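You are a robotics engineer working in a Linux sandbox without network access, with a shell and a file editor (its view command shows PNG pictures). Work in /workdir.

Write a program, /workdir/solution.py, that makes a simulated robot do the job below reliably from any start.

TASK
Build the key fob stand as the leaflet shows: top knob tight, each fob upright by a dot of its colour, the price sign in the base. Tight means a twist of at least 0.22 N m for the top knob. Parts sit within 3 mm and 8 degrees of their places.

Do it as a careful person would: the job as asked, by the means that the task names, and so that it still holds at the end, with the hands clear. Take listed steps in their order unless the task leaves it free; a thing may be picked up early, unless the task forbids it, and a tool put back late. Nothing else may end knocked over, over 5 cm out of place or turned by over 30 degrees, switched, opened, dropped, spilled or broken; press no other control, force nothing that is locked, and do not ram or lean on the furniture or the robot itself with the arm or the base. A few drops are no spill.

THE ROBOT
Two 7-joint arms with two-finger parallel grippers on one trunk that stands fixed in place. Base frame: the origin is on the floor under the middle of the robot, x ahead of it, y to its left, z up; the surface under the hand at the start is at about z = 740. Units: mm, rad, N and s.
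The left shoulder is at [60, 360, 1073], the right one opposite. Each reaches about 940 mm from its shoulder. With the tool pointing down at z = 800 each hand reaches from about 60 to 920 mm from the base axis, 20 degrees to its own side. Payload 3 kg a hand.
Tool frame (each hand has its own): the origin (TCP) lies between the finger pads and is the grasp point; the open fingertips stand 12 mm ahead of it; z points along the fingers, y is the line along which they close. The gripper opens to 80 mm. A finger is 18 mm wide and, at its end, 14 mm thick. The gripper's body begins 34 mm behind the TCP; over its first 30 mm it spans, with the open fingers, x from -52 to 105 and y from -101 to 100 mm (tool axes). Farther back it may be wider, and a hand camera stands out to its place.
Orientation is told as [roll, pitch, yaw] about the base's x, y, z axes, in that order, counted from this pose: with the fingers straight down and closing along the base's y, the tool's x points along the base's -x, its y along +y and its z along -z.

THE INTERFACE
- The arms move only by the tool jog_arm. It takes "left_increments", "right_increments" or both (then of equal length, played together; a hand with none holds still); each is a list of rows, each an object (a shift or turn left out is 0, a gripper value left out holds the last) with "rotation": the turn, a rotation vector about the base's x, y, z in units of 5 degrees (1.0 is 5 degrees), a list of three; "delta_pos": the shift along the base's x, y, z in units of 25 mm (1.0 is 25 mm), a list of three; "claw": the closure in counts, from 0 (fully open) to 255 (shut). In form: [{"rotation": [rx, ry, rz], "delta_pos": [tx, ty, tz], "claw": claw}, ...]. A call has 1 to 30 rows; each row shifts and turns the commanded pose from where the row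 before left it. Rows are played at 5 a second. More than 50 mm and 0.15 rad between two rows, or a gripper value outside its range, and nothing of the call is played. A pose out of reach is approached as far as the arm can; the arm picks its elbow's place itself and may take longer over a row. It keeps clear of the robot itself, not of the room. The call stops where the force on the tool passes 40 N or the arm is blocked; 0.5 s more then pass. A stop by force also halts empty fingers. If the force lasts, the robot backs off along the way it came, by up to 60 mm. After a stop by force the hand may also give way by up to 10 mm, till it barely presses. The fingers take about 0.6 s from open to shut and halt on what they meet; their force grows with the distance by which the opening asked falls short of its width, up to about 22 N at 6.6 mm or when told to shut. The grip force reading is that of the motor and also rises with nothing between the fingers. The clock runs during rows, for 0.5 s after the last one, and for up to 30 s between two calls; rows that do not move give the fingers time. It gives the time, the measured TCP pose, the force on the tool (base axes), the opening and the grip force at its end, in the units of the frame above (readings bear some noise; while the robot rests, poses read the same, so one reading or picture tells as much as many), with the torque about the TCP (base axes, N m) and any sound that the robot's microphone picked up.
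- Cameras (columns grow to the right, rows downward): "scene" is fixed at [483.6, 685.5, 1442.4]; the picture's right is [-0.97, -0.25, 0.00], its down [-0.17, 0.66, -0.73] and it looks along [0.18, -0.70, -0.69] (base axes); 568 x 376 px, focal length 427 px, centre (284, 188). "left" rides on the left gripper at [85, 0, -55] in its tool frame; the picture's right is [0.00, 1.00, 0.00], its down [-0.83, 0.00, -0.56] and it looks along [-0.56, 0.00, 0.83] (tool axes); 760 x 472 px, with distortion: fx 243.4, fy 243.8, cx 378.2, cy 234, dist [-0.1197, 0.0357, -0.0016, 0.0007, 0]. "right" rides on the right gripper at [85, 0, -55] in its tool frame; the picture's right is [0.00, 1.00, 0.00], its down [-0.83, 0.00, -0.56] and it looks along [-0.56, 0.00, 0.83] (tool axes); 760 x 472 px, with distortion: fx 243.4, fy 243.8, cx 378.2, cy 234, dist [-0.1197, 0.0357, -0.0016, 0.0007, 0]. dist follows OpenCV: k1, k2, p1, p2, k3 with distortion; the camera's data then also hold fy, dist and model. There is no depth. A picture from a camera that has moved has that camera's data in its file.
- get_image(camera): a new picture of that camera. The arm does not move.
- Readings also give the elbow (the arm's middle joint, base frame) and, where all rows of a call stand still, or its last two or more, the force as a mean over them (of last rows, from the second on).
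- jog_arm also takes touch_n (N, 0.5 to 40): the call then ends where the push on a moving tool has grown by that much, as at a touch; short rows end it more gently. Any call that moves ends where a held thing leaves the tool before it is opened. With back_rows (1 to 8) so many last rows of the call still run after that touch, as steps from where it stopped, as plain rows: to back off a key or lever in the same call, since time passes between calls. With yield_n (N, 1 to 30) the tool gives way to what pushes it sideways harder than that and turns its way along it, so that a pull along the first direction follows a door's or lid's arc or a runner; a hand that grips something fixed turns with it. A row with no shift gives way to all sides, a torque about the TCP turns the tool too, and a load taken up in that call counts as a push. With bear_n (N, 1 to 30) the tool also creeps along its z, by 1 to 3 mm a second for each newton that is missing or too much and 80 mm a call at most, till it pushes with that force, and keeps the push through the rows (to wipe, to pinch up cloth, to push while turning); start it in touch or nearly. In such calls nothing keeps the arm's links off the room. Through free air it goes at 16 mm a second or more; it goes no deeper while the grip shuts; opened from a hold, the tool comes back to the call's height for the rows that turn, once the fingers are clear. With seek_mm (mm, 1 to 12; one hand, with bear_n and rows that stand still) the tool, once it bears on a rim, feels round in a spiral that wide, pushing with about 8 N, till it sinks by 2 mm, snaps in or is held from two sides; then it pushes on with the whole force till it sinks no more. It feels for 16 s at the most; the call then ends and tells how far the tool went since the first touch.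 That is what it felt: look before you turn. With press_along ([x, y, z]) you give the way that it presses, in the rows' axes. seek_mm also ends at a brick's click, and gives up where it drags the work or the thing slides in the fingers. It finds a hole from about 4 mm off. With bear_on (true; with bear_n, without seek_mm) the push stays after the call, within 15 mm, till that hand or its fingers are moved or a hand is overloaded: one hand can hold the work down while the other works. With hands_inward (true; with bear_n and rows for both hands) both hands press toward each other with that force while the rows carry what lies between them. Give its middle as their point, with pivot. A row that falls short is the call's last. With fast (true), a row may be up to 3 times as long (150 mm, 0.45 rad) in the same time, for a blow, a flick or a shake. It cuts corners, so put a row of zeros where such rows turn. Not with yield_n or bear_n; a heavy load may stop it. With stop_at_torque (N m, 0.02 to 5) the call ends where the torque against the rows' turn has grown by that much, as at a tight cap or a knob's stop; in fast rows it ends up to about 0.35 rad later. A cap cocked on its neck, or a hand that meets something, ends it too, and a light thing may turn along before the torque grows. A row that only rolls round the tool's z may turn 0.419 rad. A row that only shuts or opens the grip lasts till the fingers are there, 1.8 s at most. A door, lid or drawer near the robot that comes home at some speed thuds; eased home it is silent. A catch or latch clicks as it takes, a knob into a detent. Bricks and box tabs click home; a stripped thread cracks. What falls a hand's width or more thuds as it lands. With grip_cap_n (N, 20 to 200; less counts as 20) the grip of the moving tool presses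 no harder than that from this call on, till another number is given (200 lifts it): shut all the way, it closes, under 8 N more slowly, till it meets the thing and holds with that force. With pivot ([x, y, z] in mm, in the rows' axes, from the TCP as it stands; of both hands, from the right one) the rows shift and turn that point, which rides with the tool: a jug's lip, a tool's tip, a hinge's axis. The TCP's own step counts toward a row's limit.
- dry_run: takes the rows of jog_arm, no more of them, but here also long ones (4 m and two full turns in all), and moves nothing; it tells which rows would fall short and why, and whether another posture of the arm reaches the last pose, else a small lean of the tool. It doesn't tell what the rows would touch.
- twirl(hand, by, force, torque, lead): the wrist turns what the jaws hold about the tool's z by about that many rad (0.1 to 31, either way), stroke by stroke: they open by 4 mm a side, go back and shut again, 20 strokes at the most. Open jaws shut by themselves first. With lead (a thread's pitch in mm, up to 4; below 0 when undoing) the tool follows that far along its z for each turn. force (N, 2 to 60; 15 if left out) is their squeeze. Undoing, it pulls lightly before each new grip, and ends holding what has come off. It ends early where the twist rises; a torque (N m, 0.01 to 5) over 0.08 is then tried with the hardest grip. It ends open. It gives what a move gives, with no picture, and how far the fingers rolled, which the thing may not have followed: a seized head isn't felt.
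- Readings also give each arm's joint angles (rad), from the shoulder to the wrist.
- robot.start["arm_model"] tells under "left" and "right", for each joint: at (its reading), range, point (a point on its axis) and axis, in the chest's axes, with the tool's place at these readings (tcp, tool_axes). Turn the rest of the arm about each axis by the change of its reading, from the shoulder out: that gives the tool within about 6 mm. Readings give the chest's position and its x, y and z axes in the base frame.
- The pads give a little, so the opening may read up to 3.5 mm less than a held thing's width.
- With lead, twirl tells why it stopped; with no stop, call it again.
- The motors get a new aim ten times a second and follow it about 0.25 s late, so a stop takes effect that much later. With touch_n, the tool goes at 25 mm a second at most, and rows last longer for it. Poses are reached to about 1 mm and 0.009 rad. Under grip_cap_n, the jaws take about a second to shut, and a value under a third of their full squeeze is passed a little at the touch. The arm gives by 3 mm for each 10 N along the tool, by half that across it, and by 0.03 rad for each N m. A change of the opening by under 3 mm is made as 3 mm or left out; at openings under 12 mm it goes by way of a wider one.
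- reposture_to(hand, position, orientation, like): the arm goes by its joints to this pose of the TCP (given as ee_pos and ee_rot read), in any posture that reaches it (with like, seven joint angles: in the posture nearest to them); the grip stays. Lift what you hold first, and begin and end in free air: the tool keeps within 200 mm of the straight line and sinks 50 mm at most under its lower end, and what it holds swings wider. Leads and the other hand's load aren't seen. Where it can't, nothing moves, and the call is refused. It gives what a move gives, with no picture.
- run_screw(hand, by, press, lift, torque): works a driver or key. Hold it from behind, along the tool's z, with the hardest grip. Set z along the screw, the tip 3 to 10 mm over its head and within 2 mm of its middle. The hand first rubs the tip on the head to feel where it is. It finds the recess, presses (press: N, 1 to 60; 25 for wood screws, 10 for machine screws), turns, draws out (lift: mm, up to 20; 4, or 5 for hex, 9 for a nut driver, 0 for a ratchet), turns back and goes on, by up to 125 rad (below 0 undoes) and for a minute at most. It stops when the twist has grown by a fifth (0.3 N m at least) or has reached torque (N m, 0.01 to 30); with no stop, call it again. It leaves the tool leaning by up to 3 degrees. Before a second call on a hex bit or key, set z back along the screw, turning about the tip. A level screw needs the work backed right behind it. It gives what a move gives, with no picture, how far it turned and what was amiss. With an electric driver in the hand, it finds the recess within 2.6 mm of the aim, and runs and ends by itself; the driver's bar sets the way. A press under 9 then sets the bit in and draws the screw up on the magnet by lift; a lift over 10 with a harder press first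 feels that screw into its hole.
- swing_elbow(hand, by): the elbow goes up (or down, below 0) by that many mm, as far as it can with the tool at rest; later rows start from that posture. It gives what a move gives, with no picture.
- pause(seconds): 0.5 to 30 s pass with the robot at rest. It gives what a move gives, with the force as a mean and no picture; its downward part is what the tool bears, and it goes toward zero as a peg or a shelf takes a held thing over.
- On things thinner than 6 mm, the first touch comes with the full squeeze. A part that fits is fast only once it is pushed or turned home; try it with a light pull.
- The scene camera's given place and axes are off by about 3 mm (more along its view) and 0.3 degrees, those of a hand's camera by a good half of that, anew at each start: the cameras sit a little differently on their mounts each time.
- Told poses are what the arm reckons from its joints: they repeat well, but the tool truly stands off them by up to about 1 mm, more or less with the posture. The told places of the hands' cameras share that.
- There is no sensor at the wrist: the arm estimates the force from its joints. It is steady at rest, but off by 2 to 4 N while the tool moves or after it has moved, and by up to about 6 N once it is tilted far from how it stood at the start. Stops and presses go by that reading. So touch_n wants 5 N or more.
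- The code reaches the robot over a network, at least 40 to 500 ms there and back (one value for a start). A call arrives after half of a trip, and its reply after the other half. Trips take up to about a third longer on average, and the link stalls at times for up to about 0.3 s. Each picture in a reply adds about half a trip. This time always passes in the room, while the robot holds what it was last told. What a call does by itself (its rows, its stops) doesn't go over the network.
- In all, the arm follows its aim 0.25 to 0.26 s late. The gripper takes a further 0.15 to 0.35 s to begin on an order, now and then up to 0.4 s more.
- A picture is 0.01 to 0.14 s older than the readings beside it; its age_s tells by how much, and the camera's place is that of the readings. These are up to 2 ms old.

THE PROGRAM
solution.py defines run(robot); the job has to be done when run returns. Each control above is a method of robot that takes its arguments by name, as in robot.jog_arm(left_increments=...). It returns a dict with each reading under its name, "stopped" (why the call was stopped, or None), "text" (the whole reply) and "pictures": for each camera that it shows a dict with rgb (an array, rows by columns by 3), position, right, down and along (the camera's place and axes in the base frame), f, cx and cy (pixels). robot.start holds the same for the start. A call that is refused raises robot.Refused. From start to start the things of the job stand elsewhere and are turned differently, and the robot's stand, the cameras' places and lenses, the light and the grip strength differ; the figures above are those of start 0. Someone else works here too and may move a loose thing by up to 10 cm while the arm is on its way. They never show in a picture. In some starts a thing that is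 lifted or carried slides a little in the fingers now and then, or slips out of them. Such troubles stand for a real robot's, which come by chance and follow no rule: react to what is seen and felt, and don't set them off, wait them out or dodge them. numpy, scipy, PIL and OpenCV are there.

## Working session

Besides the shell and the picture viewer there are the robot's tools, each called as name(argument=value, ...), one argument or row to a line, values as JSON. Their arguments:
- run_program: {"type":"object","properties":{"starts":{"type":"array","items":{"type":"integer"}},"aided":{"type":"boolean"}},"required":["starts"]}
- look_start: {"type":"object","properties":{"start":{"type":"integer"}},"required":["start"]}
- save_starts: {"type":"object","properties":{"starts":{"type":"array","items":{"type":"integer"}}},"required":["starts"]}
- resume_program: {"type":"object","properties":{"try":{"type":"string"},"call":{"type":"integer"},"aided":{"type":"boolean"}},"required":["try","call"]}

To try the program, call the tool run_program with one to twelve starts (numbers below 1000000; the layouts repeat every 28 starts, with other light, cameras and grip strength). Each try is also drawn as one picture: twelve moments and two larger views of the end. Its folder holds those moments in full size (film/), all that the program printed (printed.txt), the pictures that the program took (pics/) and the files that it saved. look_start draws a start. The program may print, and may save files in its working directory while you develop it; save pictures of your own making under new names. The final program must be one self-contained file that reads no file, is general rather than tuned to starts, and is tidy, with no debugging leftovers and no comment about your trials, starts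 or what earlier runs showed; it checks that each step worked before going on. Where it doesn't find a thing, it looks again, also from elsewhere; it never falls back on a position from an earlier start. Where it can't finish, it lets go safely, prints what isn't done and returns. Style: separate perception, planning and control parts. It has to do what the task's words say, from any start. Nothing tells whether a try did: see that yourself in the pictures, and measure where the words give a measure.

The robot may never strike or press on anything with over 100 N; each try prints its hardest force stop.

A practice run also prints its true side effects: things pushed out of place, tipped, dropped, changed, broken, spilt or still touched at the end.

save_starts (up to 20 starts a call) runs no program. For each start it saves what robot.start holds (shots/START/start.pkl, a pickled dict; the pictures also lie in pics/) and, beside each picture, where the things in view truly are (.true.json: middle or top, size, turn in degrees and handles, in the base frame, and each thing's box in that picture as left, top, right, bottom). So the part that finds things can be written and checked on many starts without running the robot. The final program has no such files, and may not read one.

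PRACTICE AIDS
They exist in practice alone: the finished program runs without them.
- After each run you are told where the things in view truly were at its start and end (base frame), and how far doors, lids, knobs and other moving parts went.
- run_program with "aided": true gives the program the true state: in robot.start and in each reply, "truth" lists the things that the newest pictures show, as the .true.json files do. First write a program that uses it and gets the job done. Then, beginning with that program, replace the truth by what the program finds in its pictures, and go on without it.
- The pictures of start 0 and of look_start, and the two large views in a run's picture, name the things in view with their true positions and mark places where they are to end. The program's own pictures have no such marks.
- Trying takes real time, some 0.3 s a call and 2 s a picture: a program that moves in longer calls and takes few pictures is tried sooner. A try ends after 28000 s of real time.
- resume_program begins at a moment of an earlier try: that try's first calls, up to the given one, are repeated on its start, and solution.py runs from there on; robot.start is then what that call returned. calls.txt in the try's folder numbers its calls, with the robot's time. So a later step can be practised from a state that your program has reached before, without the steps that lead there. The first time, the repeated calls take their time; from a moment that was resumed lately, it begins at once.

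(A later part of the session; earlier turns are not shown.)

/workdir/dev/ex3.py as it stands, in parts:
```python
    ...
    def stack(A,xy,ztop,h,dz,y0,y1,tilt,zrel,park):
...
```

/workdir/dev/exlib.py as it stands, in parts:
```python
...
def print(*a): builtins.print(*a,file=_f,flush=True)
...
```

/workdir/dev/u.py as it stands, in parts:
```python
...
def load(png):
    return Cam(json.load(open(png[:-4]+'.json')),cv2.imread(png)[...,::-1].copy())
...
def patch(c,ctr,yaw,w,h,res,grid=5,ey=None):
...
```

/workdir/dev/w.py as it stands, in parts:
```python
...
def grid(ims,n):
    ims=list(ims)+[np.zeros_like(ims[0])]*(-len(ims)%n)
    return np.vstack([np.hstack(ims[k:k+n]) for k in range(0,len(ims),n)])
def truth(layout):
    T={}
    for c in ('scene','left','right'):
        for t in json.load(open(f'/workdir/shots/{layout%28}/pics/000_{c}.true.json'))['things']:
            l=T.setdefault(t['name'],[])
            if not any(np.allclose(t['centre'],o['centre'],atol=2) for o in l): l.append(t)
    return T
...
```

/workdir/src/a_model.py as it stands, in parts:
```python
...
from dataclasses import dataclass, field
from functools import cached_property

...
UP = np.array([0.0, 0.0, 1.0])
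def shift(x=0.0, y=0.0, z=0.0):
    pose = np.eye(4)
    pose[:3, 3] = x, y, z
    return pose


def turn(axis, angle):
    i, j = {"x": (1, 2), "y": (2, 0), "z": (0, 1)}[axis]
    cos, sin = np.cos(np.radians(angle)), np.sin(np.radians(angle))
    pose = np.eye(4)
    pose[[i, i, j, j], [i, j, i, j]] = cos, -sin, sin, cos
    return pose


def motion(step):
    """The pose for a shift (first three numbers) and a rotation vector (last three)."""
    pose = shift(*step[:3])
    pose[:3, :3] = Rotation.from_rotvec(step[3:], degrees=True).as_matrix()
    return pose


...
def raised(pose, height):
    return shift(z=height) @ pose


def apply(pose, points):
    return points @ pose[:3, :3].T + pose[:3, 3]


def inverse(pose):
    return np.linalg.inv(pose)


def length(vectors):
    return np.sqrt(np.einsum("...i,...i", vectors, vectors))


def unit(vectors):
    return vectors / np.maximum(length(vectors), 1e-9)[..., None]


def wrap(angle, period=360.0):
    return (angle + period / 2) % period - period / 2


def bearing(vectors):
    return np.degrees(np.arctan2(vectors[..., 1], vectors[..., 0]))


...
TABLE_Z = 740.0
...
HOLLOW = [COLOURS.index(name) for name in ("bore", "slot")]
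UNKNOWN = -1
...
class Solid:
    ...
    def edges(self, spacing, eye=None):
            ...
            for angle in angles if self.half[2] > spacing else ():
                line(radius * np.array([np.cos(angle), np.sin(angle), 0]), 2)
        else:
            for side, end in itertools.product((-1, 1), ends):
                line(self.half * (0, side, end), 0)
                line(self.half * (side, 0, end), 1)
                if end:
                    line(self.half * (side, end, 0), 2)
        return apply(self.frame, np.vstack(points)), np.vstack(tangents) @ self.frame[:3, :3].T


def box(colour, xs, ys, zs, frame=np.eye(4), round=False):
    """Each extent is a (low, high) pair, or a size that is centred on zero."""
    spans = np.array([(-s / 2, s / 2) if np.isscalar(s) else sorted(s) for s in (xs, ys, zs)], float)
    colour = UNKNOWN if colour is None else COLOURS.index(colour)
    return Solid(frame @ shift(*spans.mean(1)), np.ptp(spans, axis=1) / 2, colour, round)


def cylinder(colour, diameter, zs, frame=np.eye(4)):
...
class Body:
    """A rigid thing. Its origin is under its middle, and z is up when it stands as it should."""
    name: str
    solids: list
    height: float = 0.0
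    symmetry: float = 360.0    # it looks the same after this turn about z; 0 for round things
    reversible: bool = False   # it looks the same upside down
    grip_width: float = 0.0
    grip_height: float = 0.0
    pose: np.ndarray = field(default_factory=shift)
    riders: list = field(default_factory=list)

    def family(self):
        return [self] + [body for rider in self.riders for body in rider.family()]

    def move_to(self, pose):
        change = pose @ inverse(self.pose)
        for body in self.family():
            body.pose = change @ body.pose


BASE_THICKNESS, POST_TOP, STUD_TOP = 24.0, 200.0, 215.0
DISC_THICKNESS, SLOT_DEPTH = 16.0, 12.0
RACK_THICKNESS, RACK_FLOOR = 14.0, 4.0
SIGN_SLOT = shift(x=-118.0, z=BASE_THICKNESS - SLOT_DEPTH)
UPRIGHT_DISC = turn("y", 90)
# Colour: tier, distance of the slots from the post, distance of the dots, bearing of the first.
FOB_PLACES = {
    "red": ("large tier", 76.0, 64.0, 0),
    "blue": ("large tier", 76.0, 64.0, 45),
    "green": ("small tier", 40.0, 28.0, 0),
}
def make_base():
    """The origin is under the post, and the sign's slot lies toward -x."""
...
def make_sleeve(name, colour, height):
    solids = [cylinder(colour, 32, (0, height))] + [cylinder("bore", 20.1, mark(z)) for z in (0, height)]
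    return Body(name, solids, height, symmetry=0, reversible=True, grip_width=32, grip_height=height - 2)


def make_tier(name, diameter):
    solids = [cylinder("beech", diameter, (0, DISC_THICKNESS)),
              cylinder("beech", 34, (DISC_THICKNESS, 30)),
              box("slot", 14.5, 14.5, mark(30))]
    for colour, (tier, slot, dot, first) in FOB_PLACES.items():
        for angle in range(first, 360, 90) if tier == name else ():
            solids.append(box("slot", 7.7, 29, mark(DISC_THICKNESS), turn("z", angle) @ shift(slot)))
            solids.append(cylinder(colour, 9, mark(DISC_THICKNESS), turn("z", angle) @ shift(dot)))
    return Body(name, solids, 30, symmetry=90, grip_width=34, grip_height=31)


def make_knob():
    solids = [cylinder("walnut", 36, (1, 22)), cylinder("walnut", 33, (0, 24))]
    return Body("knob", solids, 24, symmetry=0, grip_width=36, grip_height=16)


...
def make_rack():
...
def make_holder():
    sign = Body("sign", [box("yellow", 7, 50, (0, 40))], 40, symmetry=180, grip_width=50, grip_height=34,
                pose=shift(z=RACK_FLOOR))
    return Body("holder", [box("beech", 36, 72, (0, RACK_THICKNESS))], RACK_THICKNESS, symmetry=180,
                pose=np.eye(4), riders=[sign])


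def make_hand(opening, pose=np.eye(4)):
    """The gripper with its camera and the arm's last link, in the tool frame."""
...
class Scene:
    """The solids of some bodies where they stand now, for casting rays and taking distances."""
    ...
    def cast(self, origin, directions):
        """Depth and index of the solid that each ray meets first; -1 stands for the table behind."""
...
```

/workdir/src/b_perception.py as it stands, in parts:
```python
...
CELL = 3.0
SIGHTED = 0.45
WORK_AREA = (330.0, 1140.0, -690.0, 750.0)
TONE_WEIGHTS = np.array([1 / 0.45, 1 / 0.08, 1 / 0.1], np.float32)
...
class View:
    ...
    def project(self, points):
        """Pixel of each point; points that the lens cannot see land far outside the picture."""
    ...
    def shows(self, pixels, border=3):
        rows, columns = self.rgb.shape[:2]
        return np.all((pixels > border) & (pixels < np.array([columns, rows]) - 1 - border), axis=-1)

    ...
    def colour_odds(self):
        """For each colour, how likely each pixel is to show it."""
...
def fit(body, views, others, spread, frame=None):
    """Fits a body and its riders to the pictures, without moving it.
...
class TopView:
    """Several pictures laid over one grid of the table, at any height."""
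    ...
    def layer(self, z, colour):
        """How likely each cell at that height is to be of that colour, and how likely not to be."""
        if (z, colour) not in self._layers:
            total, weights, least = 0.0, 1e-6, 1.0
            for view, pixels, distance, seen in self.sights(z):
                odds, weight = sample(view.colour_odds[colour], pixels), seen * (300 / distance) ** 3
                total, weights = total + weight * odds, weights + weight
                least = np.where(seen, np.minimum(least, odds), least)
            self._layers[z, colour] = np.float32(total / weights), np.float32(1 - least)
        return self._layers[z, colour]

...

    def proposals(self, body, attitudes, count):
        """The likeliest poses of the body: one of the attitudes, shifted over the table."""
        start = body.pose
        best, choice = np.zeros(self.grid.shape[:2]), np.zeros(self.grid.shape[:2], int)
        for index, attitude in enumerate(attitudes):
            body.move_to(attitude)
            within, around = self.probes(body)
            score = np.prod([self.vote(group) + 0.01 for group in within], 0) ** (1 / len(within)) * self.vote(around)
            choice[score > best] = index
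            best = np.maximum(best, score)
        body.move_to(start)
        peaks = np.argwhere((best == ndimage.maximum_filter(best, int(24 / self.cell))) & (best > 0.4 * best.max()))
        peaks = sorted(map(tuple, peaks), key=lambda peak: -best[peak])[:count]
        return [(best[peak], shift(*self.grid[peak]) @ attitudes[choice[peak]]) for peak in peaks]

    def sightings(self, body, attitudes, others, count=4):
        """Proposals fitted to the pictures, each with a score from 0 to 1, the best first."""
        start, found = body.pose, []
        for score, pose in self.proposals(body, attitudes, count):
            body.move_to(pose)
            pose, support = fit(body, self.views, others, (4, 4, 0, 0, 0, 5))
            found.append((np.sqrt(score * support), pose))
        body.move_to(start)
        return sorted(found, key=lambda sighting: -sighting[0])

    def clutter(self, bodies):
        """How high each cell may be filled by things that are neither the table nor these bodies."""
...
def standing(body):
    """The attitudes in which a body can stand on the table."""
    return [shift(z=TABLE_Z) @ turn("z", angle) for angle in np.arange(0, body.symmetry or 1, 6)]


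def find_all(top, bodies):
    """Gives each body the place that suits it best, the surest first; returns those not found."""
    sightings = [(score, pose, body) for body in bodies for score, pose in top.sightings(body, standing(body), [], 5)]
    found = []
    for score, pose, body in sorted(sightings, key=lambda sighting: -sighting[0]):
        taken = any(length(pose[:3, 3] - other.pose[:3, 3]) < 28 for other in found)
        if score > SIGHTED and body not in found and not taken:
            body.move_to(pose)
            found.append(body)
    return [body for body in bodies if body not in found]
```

View /workdir/tmp/a.png

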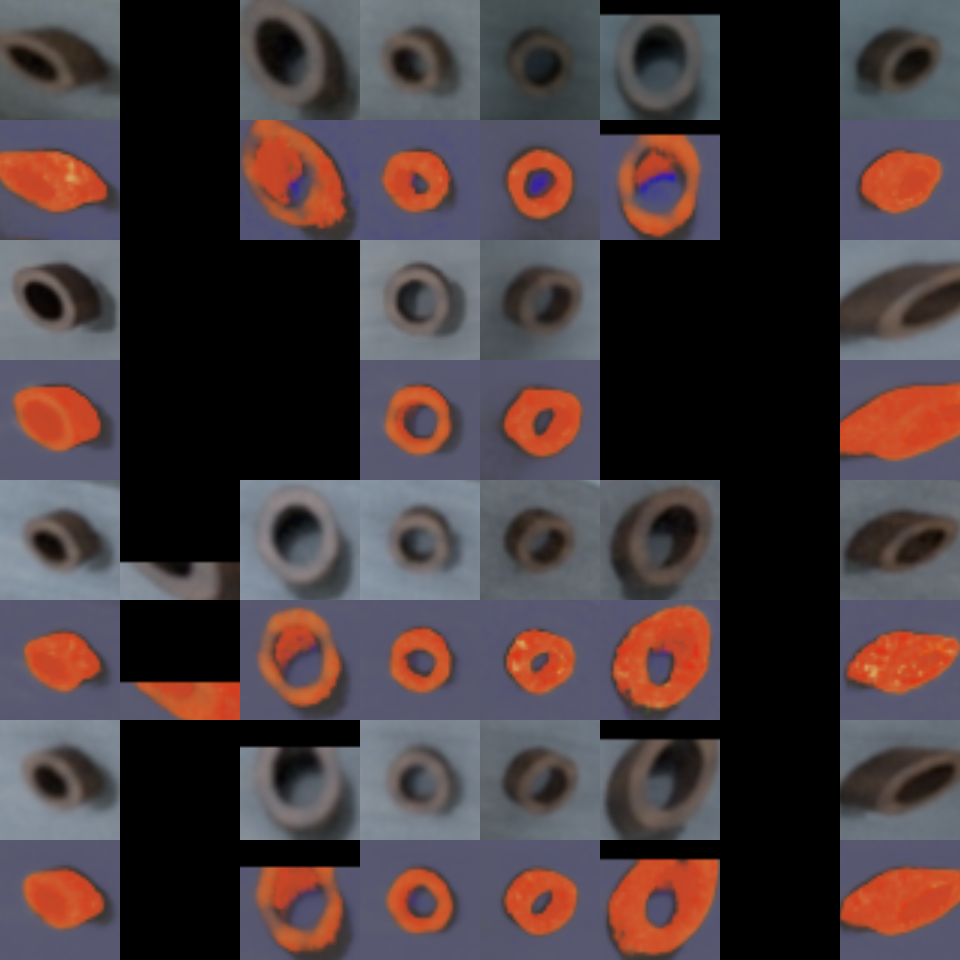

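```bash
cd /workdir && python3 - <<'E'
s=open('src/a_model.py').read()
s=s.replace('''        return apply(self.frame, np.vstack(points)), np.vstack(tangents) @ self.frame[:3, :3].T
''','''        return apply(self.frame, np.vstack(points)), np.vstack(tangents) @ self.frame[:3, :3].T

    def surface(self, spacing):
        ticks = [np.linspace(-1, 1, int(2 * half / spacing) + 2) for half in self.half]
        cube = np.stack(np.meshgrid(*ticks), -1).reshape(-1, 3)
        cube = cube[np.abs(cube).max(1) == 1]
        if self.round:
            cube[:, :2] = unit(cube[:, :2]) * np.abs(cube[:, :2]).max(1, keepdims=True)
        return apply(self.frame, cube * self.half)
''')
s=s.replace('''            body.pose = change @ body.pose
''','''            body.pose = change @ body.pose

    def surface(self, spacing):
        return apply(self.pose, np.vstack([solid.surface(spacing) for solid in self.solids if not solid.is_mark]))

    @property
    def middle(self):
        return apply(self.pose, UP * self.height / 2)
''')
open('src/a_model.py','w').write(s)
s=open('src/b_perception.py').read()
s=s.replace("np.float32(total / weights), np.float32(1 - least)","np.float32(total / weights), np.float32(1 - (least + total / weights) / 2)")
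s=s.replace('''    def proposals(self, body, attitudes, count):''','''    def proposals(self, body, attitudes):''')
s=s.replace('''key=lambda peak: -best[peak])[:count]''','''key=lambda peak: -best[peak])''')
s=s.replace('''        for score, pose in self.proposals(body, attitudes, count):
            body.move_to(pose)
            pose, support = fit(body, self.views, others, (4, 4, 0, 0, 0, 5))
            found.append((np.sqrt(score * support), pose))
''','''        for score, pose in self.proposals(body, attitudes):
            body.move_to(pose)
            if len(found) < count and not (others and Scene(others).covers(body.middle)):
                pose, support = fit(body, self.views, others, (4, 4, 0, 0, 0, 5))
                found.append((np.sqrt(score * support), pose))
''').replace("others, count=4)","others, count=5)")
a=s.index('def find_all')
s=s[:a]+'''def presence(body, views, others):
    """From 0 to 1: do the colours bear out that the body is there? None where it is out of sight."""
    others = [other for other in others if other is not body]
    points, with_it, without_it = body.surface(max(body.solids[0].half) / 7), [], []
    for view in views:
        pixels, rays = view.project(points), unit(points - view.origin)
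        scenes = Scene(others + [view.hand, body]), Scene(others + [view.hand])
        there, gone = (scene.colours[scene.cast(view.origin, rays)[1]] for scene in scenes)
        telling = view.shows(pixels) & (there != gone) & (gone != UNKNOWN) & ~np.isin(there, [UNKNOWN, *HOLLOW])
        columns, rows = np.round(pixels[telling]).astype(int).T
        with_it.extend(view.colour_odds[there[telling], rows, columns])
        without_it.extend(view.colour_odds[gone[telling], rows, columns])
    return float(np.mean(np.array(with_it) > np.maximum(without_it, 0.2))) if len(with_it) >= 12 else None


def outline(points):
    return cv2.convexHull(np.float32(points[:, :2]))[:, 0]


class Bench:
    """What is known of the things on the table."""

    def __init__(self):
        self.base, self.rack, self.holder = make_base(), make_rack(), make_holder()
        self.stack = [make_sleeve("short sleeve", "walnut", 20), make_tier("large tier", 190),
                      make_sleeve("long sleeve", "walnut", 54), make_tier("small tier", 112),
                      make_sleeve("orange sleeve", "orange", 44), make_knob()]
        self.knob, self.fobs, self.sign = self.stack[-1], list(self.rack.riders), self.holder.riders[0]
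        self.bodies = [self.base, self.rack, self.holder, *self.stack, *self.fobs, self.sign]
        self.clutter = []       # outlines of strange things, each with the height of its top
        self.table = None       # an outline within which there surely is table

    def named(self, name):
        return next(body for body in self.bodies if body.name == name)

    def besides(self, body):
        family = body.family() if body else []
        return [other for other in self.bodies if other not in family]

    def host_of(self, body):
        return next((host for host in self.bodies if body in host.riders), None)

    def set_host(self, body, host):
        for other in self.bodies:
            other.riders = [rider for rider in other.riders if rider is not body] + [body] * (other is host)

    def survey(self, views):
        """Finds all things, the big ones and the surest first; returns those that it cannot find."""
        top, found = TopView(views), []
        things = [self.base, self.rack, self.holder, *self.stack]
        for round_ones in (False, True):
            known = [body for thing in found for body in thing.family()]
            sightings = [(score, pose, body) for body in things if (body.symmetry == 0) == round_ones
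                         for score, pose in top.sightings(body, standing(body), known)]
            for score, pose, body in sorted(sightings, key=lambda sighting: -sighting[0]):
                taken = any(length(pose[:3, 3] - other.pose[:3, 3]) < 28 for other in found)
                if score > SIGHTED and body not in found and not taken:
                    body.move_to(pose)
                    found.append(body)
        if len(found) == len(things):
            self.table = outline(np.vstack([thing.surface(10) for thing in things]))
            self.map_clutter(views)
        return [thing for thing in things if thing not in found]

    def map_clutter(self, views):
        top = TopView(views, cell=6)
        heights = top.clutter(self.bodies)
        # A flat patch of strange colour looks tall as well, but a rack is set up with room for a hand.
        for body in [*self.fobs, self.sign]:
            heights[length(top.grid - body.pose[:2, 3]) < 135] = 0
        self.clutter = [(top.grid[contour[:, 0, 1], contour[:, 0, 0]], TABLE_Z + height)
                        for height in np.unique(heights[heights > 0])
                        for contour in cv2.findContours(np.uint8(heights >= height), cv2.RETR_EXTERNAL,
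                                                        cv2.CHAIN_APPROX_SIMPLE)[0]]

    def refine(self, body, views, spread=(2.5, 2.5, 1, 0.2, 0.2, 2.5)):
        """Measures a body that is about where it is thought to be; tells whether it is there."""
        pose, support = fit(body, views, self.bodies, spread)
        if support >= SUPPORTED:
            body.move_to(pose)
        return support >= SUPPORTED

    def search(self, body, views, attitudes, radius):
        """Looks for a body around the place where it last was; tells whether it is found."""
        x, y = body.pose[:2, 3]
        area = np.clip([x - radius, x + radius, y - radius, y + radius],
                       np.repeat(WORK_AREA[::2], 2), np.repeat(WORK_AREA[1::2], 2))
        for score, pose in TopView(views, area).sightings(body, attitudes, self.besides(body))[:1]:
            if score > SIGHTED:
                body.move_to(pose)
                return True
        return False


'''
s=s.replace('SIGHTED = 0.45\n','SIGHTED, SUPPORTED = 0.42, 0.38\n')
open('src/b_perception.py','w').write(s)
E
cat > src/c_planning.py <<'E'
# =============================================================================
# Planning
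# =============================================================================

TOOL_DOWN = np.diag([-1.0, 1.0, -1.0, 1.0])
FINGER_ROOM = 14.0      # the fingers open this much wider than what they take
STAND_LIFT = 12.0
STAND_SWEEP = 165.0     # free radius that the base needs to turn about its post


def tool_pose(position, yaw=0.0, pitch=0.0):
    """With a positive pitch the hand leans so that its camera is on top."""
    return shift(*position) @ turn("z", yaw) @ turn("y", pitch) @ TOOL_DOWN


def lean_of(poses):
    """The shortest rotation from straight down to the way that the tool points."""
    pointing = poses[..., :3, 2]
    angle = np.arccos(np.clip(-pointing[..., 2:], -1, 1))
    return Rotation.from_rotvec(unit(np.cross(-UP, pointing)) * angle)


def levelled(pose):
    return shift(*pose[:3, 3]) @ turn("z", bearing(pose[:3, 0]))


def excess(value, start, scale):
    return (np.maximum(value - start, 0) / scale) ** 2


class Reach:
    """The posture that an arm takes for a tool pose with its elbow up, and ways between poses."""
    UPPER_ARM, FOREARM, FOREARM_KINK, WRIST_OFFSET, TOOL_LENGTH = 326.6, 392.8, np.radians(12.1), 88.0, 207.0

    def __init__(self, shoulder):
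        self.shoulder = shoulder
        self.easy_yaw = -45.0 * np.sign(shoulder[1])

    def posture(self, poses):
        """The strain of each pose (infinite where it is out of reach) and points along the forearm."""
        pointing = poses[:, :3, 2]
        flange = poses[:, :3, 3] - self.TOOL_LENGTH * pointing
        offset = ahead = lean_of(poses).apply(unit((flange - self.shoulder) * (1, 1, 0)))
        for _ in range(6):
            wrist = flange - self.WRIST_OFFSET * offset
            span = wrist - self.shoulder
            stretch = length(span)
            corner = (self.FOREARM ** 2 + stretch ** 2 - self.UPPER_ARM ** 2) / (2 * self.FOREARM * stretch)
            slope = np.arcsin(span[:, 2] / stretch) - np.arccos(np.clip(corner, -1, 1)) - self.FOREARM_KINK
            forearm = np.cos(slope)[:, None] * unit(span * (1, 1, 0)) + np.outer(np.sin(slope), UP)
            aside = forearm - (forearm * pointing).sum(1, keepdims=True) * pointing
            forward = (unit(aside) * ahead).sum(1)
            offset = unit(offset + unit(np.where(forward > -0.3, 1, -1)[:, None] * aside + 0.15 * ahead))
        camera_side = -poses[:, :3, 0]
        yaw = np.arctan2((np.cross(camera_side, offset) * pointing).sum(1), (camera_side * offset).sum(1))
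        roll = np.abs(wrap(np.degrees(yaw) - self.easy_yaw))
        spare = self.UPPER_ARM + self.FOREARM - stretch
        strain = (excess(-spare, -45, 25) + excess(roll, 90, 60)
                  + np.minimum(excess(-length(aside), -0.5, 0.2) + excess(-forward, -0.4, 0.4), 4))
        strain[(spare < 4) | (roll > 155) | (pointing[:, 2] > -0.4)] = np.inf
        limb = [flange] + [wrist - back * forearm for back in range(0, 300, 30)]
        return strain, np.stack(limb, 1)

    def coordinates(self, pose):
        """Position, lean and yaw; the yaw is counted so that the wrist's limit lies at its ends."""
        lean = lean_of(pose)
        easy = bearing(pose[:3, 3] - self.shoulder) + self.easy_yaw
        return np.r_[pose[:3, 3], lean.as_rotvec(degrees=True), easy + wrap(bearing(lean.inv().apply(-pose[:3, 0])) - easy)]

    def between(self, start, end, stride, swing=7.5, eased=False):
        """Poses from one pose to another, at most `stride` mm and `swing` degrees apart."""
        first, change = self.coordinates(start), self.coordinates(end) - self.coordinates(start)
        count = max(length(change[:3]) / stride, (length(change[3:6]) + abs(change[6])) / swing)
        if count < 1e-3:
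            return []
        speeds = np.ones(int(np.ceil(count)))
        if eased and count > 0.3:
            speeds = np.r_[0.2, 0.6, speeds[1:], 0.6, 0.2]
        steps = first + np.outer(np.cumsum(speeds) / speeds.sum(), change)
        return [motion(step[:6]) @ tool_pose((0, 0, 0), step[6]) for step in steps]


class Terrain:
    """A height map of all that stands on the table."""

    def __init__(self, bodies, clutter):
        self.known, self.clutter, self._maps = [], list(clutter), {}
        for body in bodies:
            for points in (apply(body.pose, solid.surface(8)) for solid in body.solids if not solid.is_mark):
                self.known.append((outline(points), points[:, 2].max()))

    def heights(self, margin, cluttered):
        if (margin, cluttered) not in self._maps:
            heights = np.full(np.diff(WORK_AREA)[::2].astype(int), TABLE_Z, np.float32)
            for corners, top in sorted(self.known + self.clutter * cluttered, key=lambda patch: patch[1]):
                cells = [np.int32(np.round(8 * (corners - WORK_AREA[::2])[:, ::-1]))]
                cv2.fillPoly(heights, cells, float(top), shift=3)
                if margin:
                    cv2.polylines(heights, cells, True, float(top), int(2 * margin), shift=3)
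            self._maps[margin, cluttered] = heights
        return self._maps[margin, cluttered]

    def depth(self, points, margin, cluttered=True):
        """How deep each set of points sticks in things that are grown sideways by the margin."""
        heights = self.heights(margin, cluttered)
        rows, columns = (np.clip((points[..., axis] + (0.5 - WORK_AREA[2 * axis])).astype(int), 0, size - 1)
                         for axis, size in enumerate(heights.shape))
        return (heights[rows, columns] - points[..., 2]).max(-1)


@lru_cache
def hand_points(opening, spacing):
    return make_hand(opening).surface(spacing)


def placed(poses, points):
    return np.float32(points) @ np.float32(poses[:, :3, :3].transpose(0, 2, 1)) + np.float32(poses[:, None, :3, 3])


@dataclass(eq=False)
class Seat:
    """A place for a part on its host."""
    host: Body
    local: np.ndarray
    entry: float            # this far above its seat the part begins to engage
    slides: bool = False    # on the post it may slide the rest of the way by itself

    def pose(self, above=0.0):
        """Upright, and in line with the point of entry."""
        return raised(levelled(self.host.pose @ self.local @ shift(z=self.entry)), above - self.entry)


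@dataclass
class Transfer:
    """One way for one arm to take a part to a seat."""
    cost: float
    side: str
    part: Body
    grip: np.ndarray    # the tool's pose in the part's frame
    seat: Seat
    spin: float         # the part's turn on its seat
    drop: float         # how far above the seat it has to be let go

    def pick_pose(self):
        return self.part.pose @ self.grip

    def place_pose(self, above):
        return self.seat.pose(above) @ turn("z", self.spin) @ self.grip


def stack_seat(bench, part):
    foot = BASE_THICKNESS + sum(below.height for below in bench.stack[:bench.stack.index(part)])
    if part is bench.knob:
        return Seat(bench.base, shift(z=foot + KNOB_THREAD), STUD_TOP - foot - KNOB_THREAD)
    return Seat(bench.base, shift(z=foot), POST_TOP - foot, slides=True)


def fob_seats(bench, colour):
    tier, distance, _, first = FOB_PLACES[colour]
    return [Seat(bench.named(tier), turn("z", angle) @ shift(distance, 0, DISC_THICKNESS - SLOT_DEPTH), SLOT_DEPTH)
            for angle in range(first, 360, 90)]


class Planner:
    """Chooses arms, grips, ways and places from what is known of the bench."""

    def __init__(self, bench, shoulders):
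        self.bench = bench
        self.reach = {side: Reach(shoulder) for side, shoulder in shoulders.items()}

    def terrain(self, without=None):
        return Terrain(self.bench.besides(without), self.bench.clutter)

    def rate(self, poses, opening, terrain, rise=40.0):
        """For each arm, the cost of working at each pose and above it; infinite where it cannot."""
        hand = placed(poses, hand_points(opening, 8))
        crowding = sum(np.clip((terrain.depth(hand, margin) + 4) / 12, 0, 1) * weight
                       for margin, weight in ((4, 4.0), (12, 1.5), (25, 0.7)))
        close = np.flatnonzero((terrain.depth(hand, 4, False) > -4) & (terrain.depth(hand, 0, False) < 0))
        crowding[terrain.depth(hand, 0, False) >= 0] = np.inf
        overlap = terrain.depth(placed(poses[close], hand_points(opening, 2.5)), 0, False)
        crowding[close] += np.where(overlap < 0, excess(overlap, -3, 2), np.inf)
        costs = {}
        for side, reach in self.reach.items():
            strain, limb = reach.posture(poses)
            costs[side] = crowding + np.maximum(strain, reach.posture(raised(poses, rise))[0])
            costs[side] += np.where(terrain.depth(limb, 55, False) > -50, np.inf, 0)
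            costs[side] += 2.0 * (terrain.depth(limb, 80) > -65) + 1.0 * (terrain.depth(limb, 115) > -65)
        return costs

    def transfers(self, part, seats):
        """The ways to take the part to one of the seats, the best first."""
        flat = part.symmetry == 180
        pitches = (-24, -22, -27, -18, -45) if flat else (0, 15, 30, 45, -15, -30)
        yaws, pitches = np.array(list(itertools.product(range(0, 360, 180 if flat else 15), pitches))).T
        grips = np.array([tool_pose(part.grip_height * UP, *angles) for angles in zip(yaws, pitches)])
        opening, terrain = part.grip_width + FINGER_ROOM, self.terrain(part)
        picks = self.rate(part.pose @ grips, opening, terrain)
        spins = yaws[None] - yaws[:, None]
        same_grip = (pitches[None] == pitches[:, None]) & (spins % (part.symmetry or 1) == 0)
        found = []
        for seat in seats:
            poses, drops = seat.pose() @ grips, np.zeros(len(grips))
            if seat.slides:
                overlap = terrain.depth(placed(poses, hand_points(opening, 6)), 4, False)
                drops = np.maximum(overlap + 6, 0)
                poses[:, 2, 3] += drops
            falls = np.where(drops > max(seat.entry - 15, 0), np.inf, excess(drops, 40, 75) * part.delicacy)
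            swings = np.abs(wrap(bearing(seat.pose()[:3, 0]) + spins - bearing(part.pose[:3, 0])))
            for side, places in self.rate(poses, opening, terrain, 60).items():
                costs = picks[side][:, None] + places + falls + np.abs(pitches) / 150 + swings / 400
                costs[~same_grip] = np.inf
                for pitch in set(pitches):
                    pick, place = divmod(np.argmin(np.where(pitches == pitch, costs, np.inf)), len(grips))
                    if pitches[place] == pitch and np.isfinite(costs[pick, place]):
                        found.append(Transfer(costs[pick, place], side, part, grips[pick], seat,
                                              spins[pick, place], drops[place]))
        return sorted(found, key=lambda transfer: transfer.cost)

    def route(self, side, start, end, opening, load=None):
        """Corners of a way up, across at the least safe height, and down."""
        reach, terrain = self.reach[side], self.terrain(load)
        points = hand_points(round(opening), 12)
        if load:
            points = np.vstack([points, apply(inverse(start), load.surface(12))])
        way = np.array([start] + reach.between(start, end, 15, 6))
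        swept = placed(way, points)
        lift = np.max([terrain.depth(swept, 14) + 12, TABLE_Z + 66 - swept[..., 2].min(1),
                       terrain.depth(reach.posture(way)[1], 80, False) + 65], 0)
        height = (way[:, 2, 3] + lift).max()
        return [raised(pose, max(height - pose[2, 3], 0)) for pose in (start, end)] + [end]

    def hover(self, pose, opening):
        """The lowest pose straight above this one at which the hand is clear of everything."""
        overlap = self.terrain().depth(placed(pose[None], hand_points(opening, 6)), 12, False)[0]
        return raised(pose, np.clip(overlap + 8, 25, 70))

    def viewpoint(self, side, target, aside=0.0, back=110.0, above=120.0):
        """A pose from which that hand's camera looks down on the target at a slant."""
        reach = self.reach[side]
        yaw = bearing(target - reach.shoulder) + aside
        pose = tool_pose(target + apply(turn("z", yaw), np.array([-back, 0, above])), yaw)
        pose = raised(pose, max(self.terrain().depth(placed(pose[None], hand_points(80, 12)), 25)[0] + 25, 0))
        inward = unit((reach.shoulder - pose[:3, 3]) * (1, 1, 0))
        return shift(*inward * max((reach.shoulder - pose[:3, 3]) @ inward - 760, 0)) @ pose

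    def knob_strain(self, spots):
        """For each arm, the strain of turning the knob with the post at each spot."""
        poses = np.array([tool_pose((*spot, TABLE_Z + STUD_TOP + 30)) for spot in spots])
        return {side: reach.posture(poses)[0] for side, reach in self.reach.items()}

    def knob_in_reach(self):
        return min(strain[0] for strain in self.knob_strain([self.bench.base.pose[:2, 3]]).values()) < 1.2

    def knob_grip(self, turn_by=0.0, spot=None):
        """The arm and the upright pose for turning the knob clockwise by that much, here and at the spot."""
        point = apply(self.bench.knob.pose, self.bench.knob.grip_height * UP)
        strains = self.knob_strain([point[:2], point[:2] if spot is None else spot])
        side = min(strains, key=lambda one: strains[one].max()
                   + length(self.reach[one].shoulder - self.bench.rack.middle) / 1000)
        reach = self.reach[side]
        return side, tool_pose(point, bearing(point - reach.shoulder) + reach.easy_yaw + turn_by / 2)

    def post_grips(self):
        """Arms and grips for lifting the base by its post, the best first."""
        base = self.bench.base
        grips = np.array([tool_pose(base.grip_height * UP, yaw, pitch)
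                          for yaw in range(0, 360, 90) for pitch in range(-45, 50, 15)])
        terrain = Terrain([body for body in self.bench.bodies if body is not base], self.bench.clutter)
        rated = [(cost, side, grip) for side, costs in self.rate(base.pose @ grips, 40, terrain).items()
                 for cost, grip in zip(costs, grips) if np.isfinite(cost)]
        return [(side, grip) for _, side, grip in sorted(rated, key=lambda one: one[0])]

    def stand_spot(self, room):
        """The handiest spot for the post that has this free radius and a free way to it, or None."""
        base, terrain = self.bench.base, self.terrain(self.bench.base)
        shifts = np.mgrid[-250:251:10, -300:301:10].reshape(2, -1).T
        spots = base.pose[:2, 3] + shifts
        inside = np.array([cv2.pointPolygonTest(self.bench.table, tuple(spot), True) for spot in spots])
        shoulder = min((reach.shoulder for reach in self.reach.values()),
                       key=lambda point: length(point - self.bench.rack.middle))
        strain = np.minimum(*self.knob_strain(spots).values())
        costs = 2 * strain + length(shifts) / 150 + excess(length(spots - shoulder[:2]), 700, 120)
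        usable = (strain < 0.9) & (inside > min(110, inside[len(spots) // 2] - 1))
        usable &= terrain.depth(np.c_[spots, np.full(len(spots), TABLE_Z)][:, None], room) <= 0
        points = np.vstack([body.surface(10) for body in base.family()])
        for index in np.flatnonzero(usable)[np.argsort(costs[usable])]:
            way = points + np.linspace(0, 1, 21)[:, None, None] * np.r_[shifts[index], 0]
            if terrain.depth(way[1:], 3).max() < 4 and terrain.depth(way[-1], 10) < 4:
                return spots[index]
        return None

    def stand_turn(self, spot, groups):
        """The clockwise turn at that spot that brings most of the next seats within easy reach."""
        base = self.bench.base
        side = min(self.reach, key=lambda one: length(self.reach[one].shoulder - self.bench.rack.middle))
        start, grip, best = base.pose, tool_pose(self.bench.fobs[0].grip_height * UP, 180, -24), []
        for angle in range(0, 286, 15):
            base.move_to(shift(*spot, TABLE_Z) @ turn("z", bearing(start[:3, 0]) - angle))
            terrain, gain = self.terrain(), -angle / 720
            for seats in groups:
                places = [seat.pose()[:3, 3] for seat in seats]
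                poses = np.array([shift(*place) @ turn("z", bearing(place - base.middle)) @ grip for place in places])
                strain, limb = self.reach[side].posture(poses)
                easy = (strain < 4.5) & (terrain.depth(limb, 55, False) < -52)
                easy &= np.isfinite(self.reach[side].posture(shift(*12 * unit(base.middle - self.reach[side].shoulder))
                                                             @ poses)[0])
                gain += (1 - strain[easy] / 20).sum()
                if not easy.all():
                    break
            best.append((gain, angle))
        base.move_to(start)
        return max(best)[1]


E
python3 - <<'E'
s=open('/workdir/src/a_model.py').read()
s=s.replace('import cached_property','import cached_property, lru_cache').replace('''    grip_height: float = 0.0
''','''    grip_height: float = 0.0
    delicacy: float = 1.0      # how much it matters that it is set down gently
''').replace("grip_width=34, grip_height=31)","grip_width=34, grip_height=32, delicacy=3)").replace("grip_height=height - 2)","\n                grip_height=max(height - 6, 18))").replace("grip_width=32, \n","grip_width=32,\n")
s=s.replace("BASE_THICKNESS, POST_TOP, STUD_TOP = 24.0, 200.0, 215.0","BASE_THICKNESS, POST_TOP, STUD_TOP, KNOB_THREAD = 24.0, 200.0, 215.0, 6.0").replace("grip_width=36, grip_height=16","grip_width=36, grip_height=17")
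open('/workdir/src/a_model.py','w').write(s)
E
cat >> dev/w.py <<'E'
SH={'left':np.array([60,360,1073.]),'right':np.array([60,-360,1073.])}
def ang(T): return Rotation.from_matrix((T@TOOL_DOWN)[:3,:3]).as_euler('xyz',degrees=True).round().astype(int)[1:]
def desc(t): return f"{t.side[0]} c{t.cost:.1f} {ang(t.pick_pose())}>{ang(t.place_pose(0))[1]} d{t.drop:.0f}"
E
cat > dev/t9.py <<'E'
exec(open('dev/w.py').read())
for s in map(int,sys.argv[1:]):
    B=Bench(); t=time.time(); miss=B.survey(survey(s)); T=truth(s)
    print(s,[b.name for b in miss],[round(length(b.middle[:2]-T[b.name][0]['centre'][:2])) for b in B.stack[:-1]],round(time.time()-t,1))
    pickle.dump(([b.pose for b in B.bodies],B.clutter,B.table),open(f'data/bench{s}.pkl','wb'))
E
cat > dev/t10.py <<'E'
exec(open('dev/w.py').read())
for s in map(int,sys.argv[1:]):
    B=Bench(); P,B.clutter,B.table=pickle.load(open(f'data/bench{s}.pkl','rb'))
    for b,p in zip(B.bodies,P): b.pose=p
    pl=Planner(B,SH); out=[]; t0=time.time()
    for part in B.stack:
        if not pl.knob_in_reach():
            spot=pl.stand_spot(0); out.append(f'MOVE {None if spot is None else spot-B.base.pose[:2,3]} {len(pl.post_grips())}')
            if spot is not None: B.base.move_to(shift(*(spot-B.base.pose[:2,3]))@B.base.pose)
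        seat=stack_seat(B,part); tr=pl.transfers(part,[seat]); out.append(desc(tr[0]) if tr else 'NONE '+part.name)
        part.move_to(seat.pose(-6*(part is B.knob))); B.set_host(part,B.base)
    print(s,' | '.join(out),'%.1fs'%(time.time()-t0)); out=[]; t0=time.time()
    groups=[([f for f in B.fobs if f.name.startswith(c)],fob_seats(B,c)) for c in FOB_PLACES]+[([B.sign],[Seat(B.base,SIGN_SLOT,SLOT_DEPTH)])]
    turned=False
    while groups:
        parts,seats=groups[0]
        tr=pl.transfers(parts[0],seats)
        if not tr:
            spot=pl.stand_spot(STAND_SWEEP)
            if turned or spot is None: out.append(f'STUCK {spot}'); break
            a=pl.stand_turn(spot,[g[1] for g in groups]); out.append(f'T{a}{(spot-B.base.pose[:2,3]).astype(int)}'); turned=True
            B.base.move_to(shift(*spot,740)@turn('z',bearing(B.base.pose[:3,0])-a)); continue
        turned=False; t=tr[0]; out.append(f'{t.part.name[0]}{t.side[0].upper()}{t.cost:.0f}/{-ang(t.pick_pose())[0]}'); t.part.move_to(t.seat.pose()); B.set_host(t.part,t.seat.host); parts.remove(t.part); seats.remove(t.seat)
        if not seats: groups.pop(0)
    print('    ',*out,'%.1fs'%(time.time()-t0))
E
python3 dev/t9.py 28 29 30 31 32 33 34 35 36 37 38 39 && python3 dev/t10.py 28 29 30 31 32 33 34 35 36 37 38 39
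```

```text
Traceback (most recent call last):
  File "/workdir/dev/t9.py", line 3, in <module>
    B=Bench(); t=time.time(); miss=B.survey(survey(s)); T=truth(s)
                                   ~~~~~~~~^^^^^^^^^^^
  File "/workdir/src/b_perception.py", line 371, in survey
    for score, pose in top.sightings(body, standing(body), known)]
                       ~~~~~~~~~~~~~^^^^^^^^^^^^^^^^^^^^^^^^^^^^^
  File "/workdir/src/b_perception.py", line 290, in sightings
    if len(found) < count and not (others and Scene(others).covers(body.middle)):
                                              ^^^^^^^^^^^^^^^^^^^^
AttributeError: 'Scene' object has no attribute 'covers'
```

```bash
cd /workdir && ls && ls src dev data runs | head -150 && wc -l src/*.py
```

```text
data
dev
pics
runs
shots
solution.py
src
start0
tmp
data:
cal3.pkl
close3.pkl
poses28.pkl
poses29.pkl
poses30.pkl
poses31.pkl
poses32.pkl
poses33.pkl
poses34.pkl
poses35.pkl
poses36.pkl
poses37.pkl
poses38.pkl
poses39.pkl
survey28.pkl
survey29.pkl
survey30.pkl
survey31.pkl
survey32.pkl
survey33.pkl
survey34.pkl
survey35.pkl
survey36.pkl
survey37.pkl
survey38.pkl
survey39.pkl

dev:
ba1.py
ba2.py
col.py
ex1.py
ex2.py
ex3.py
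ex4.py
ex5.py
ex6.py
ex7.py
ex8.py
exlib.py
t1.py
t10.py
t2.py
t3.py
t4.py
t5.py
t6.py
t7.py
t8.py
t9.py
u.py
w.py

runs:
003_start16
004_start3
005_start3
006_start3
007_start3
008_start3
009_start10
009_start14
009_start19
009_start21
010_start28
010_start29
010_start30
010_start31
010_start32
010_start33
010_start34
010_start35
010_start36
010_start37
010_start38
010_start39
011_start3

src:
a_model.py
b_perception.py
c_planning.py
  339 src/a_model.py
  411 src/b_perception.py
  315 src/c_planning.py
 1065 total
```

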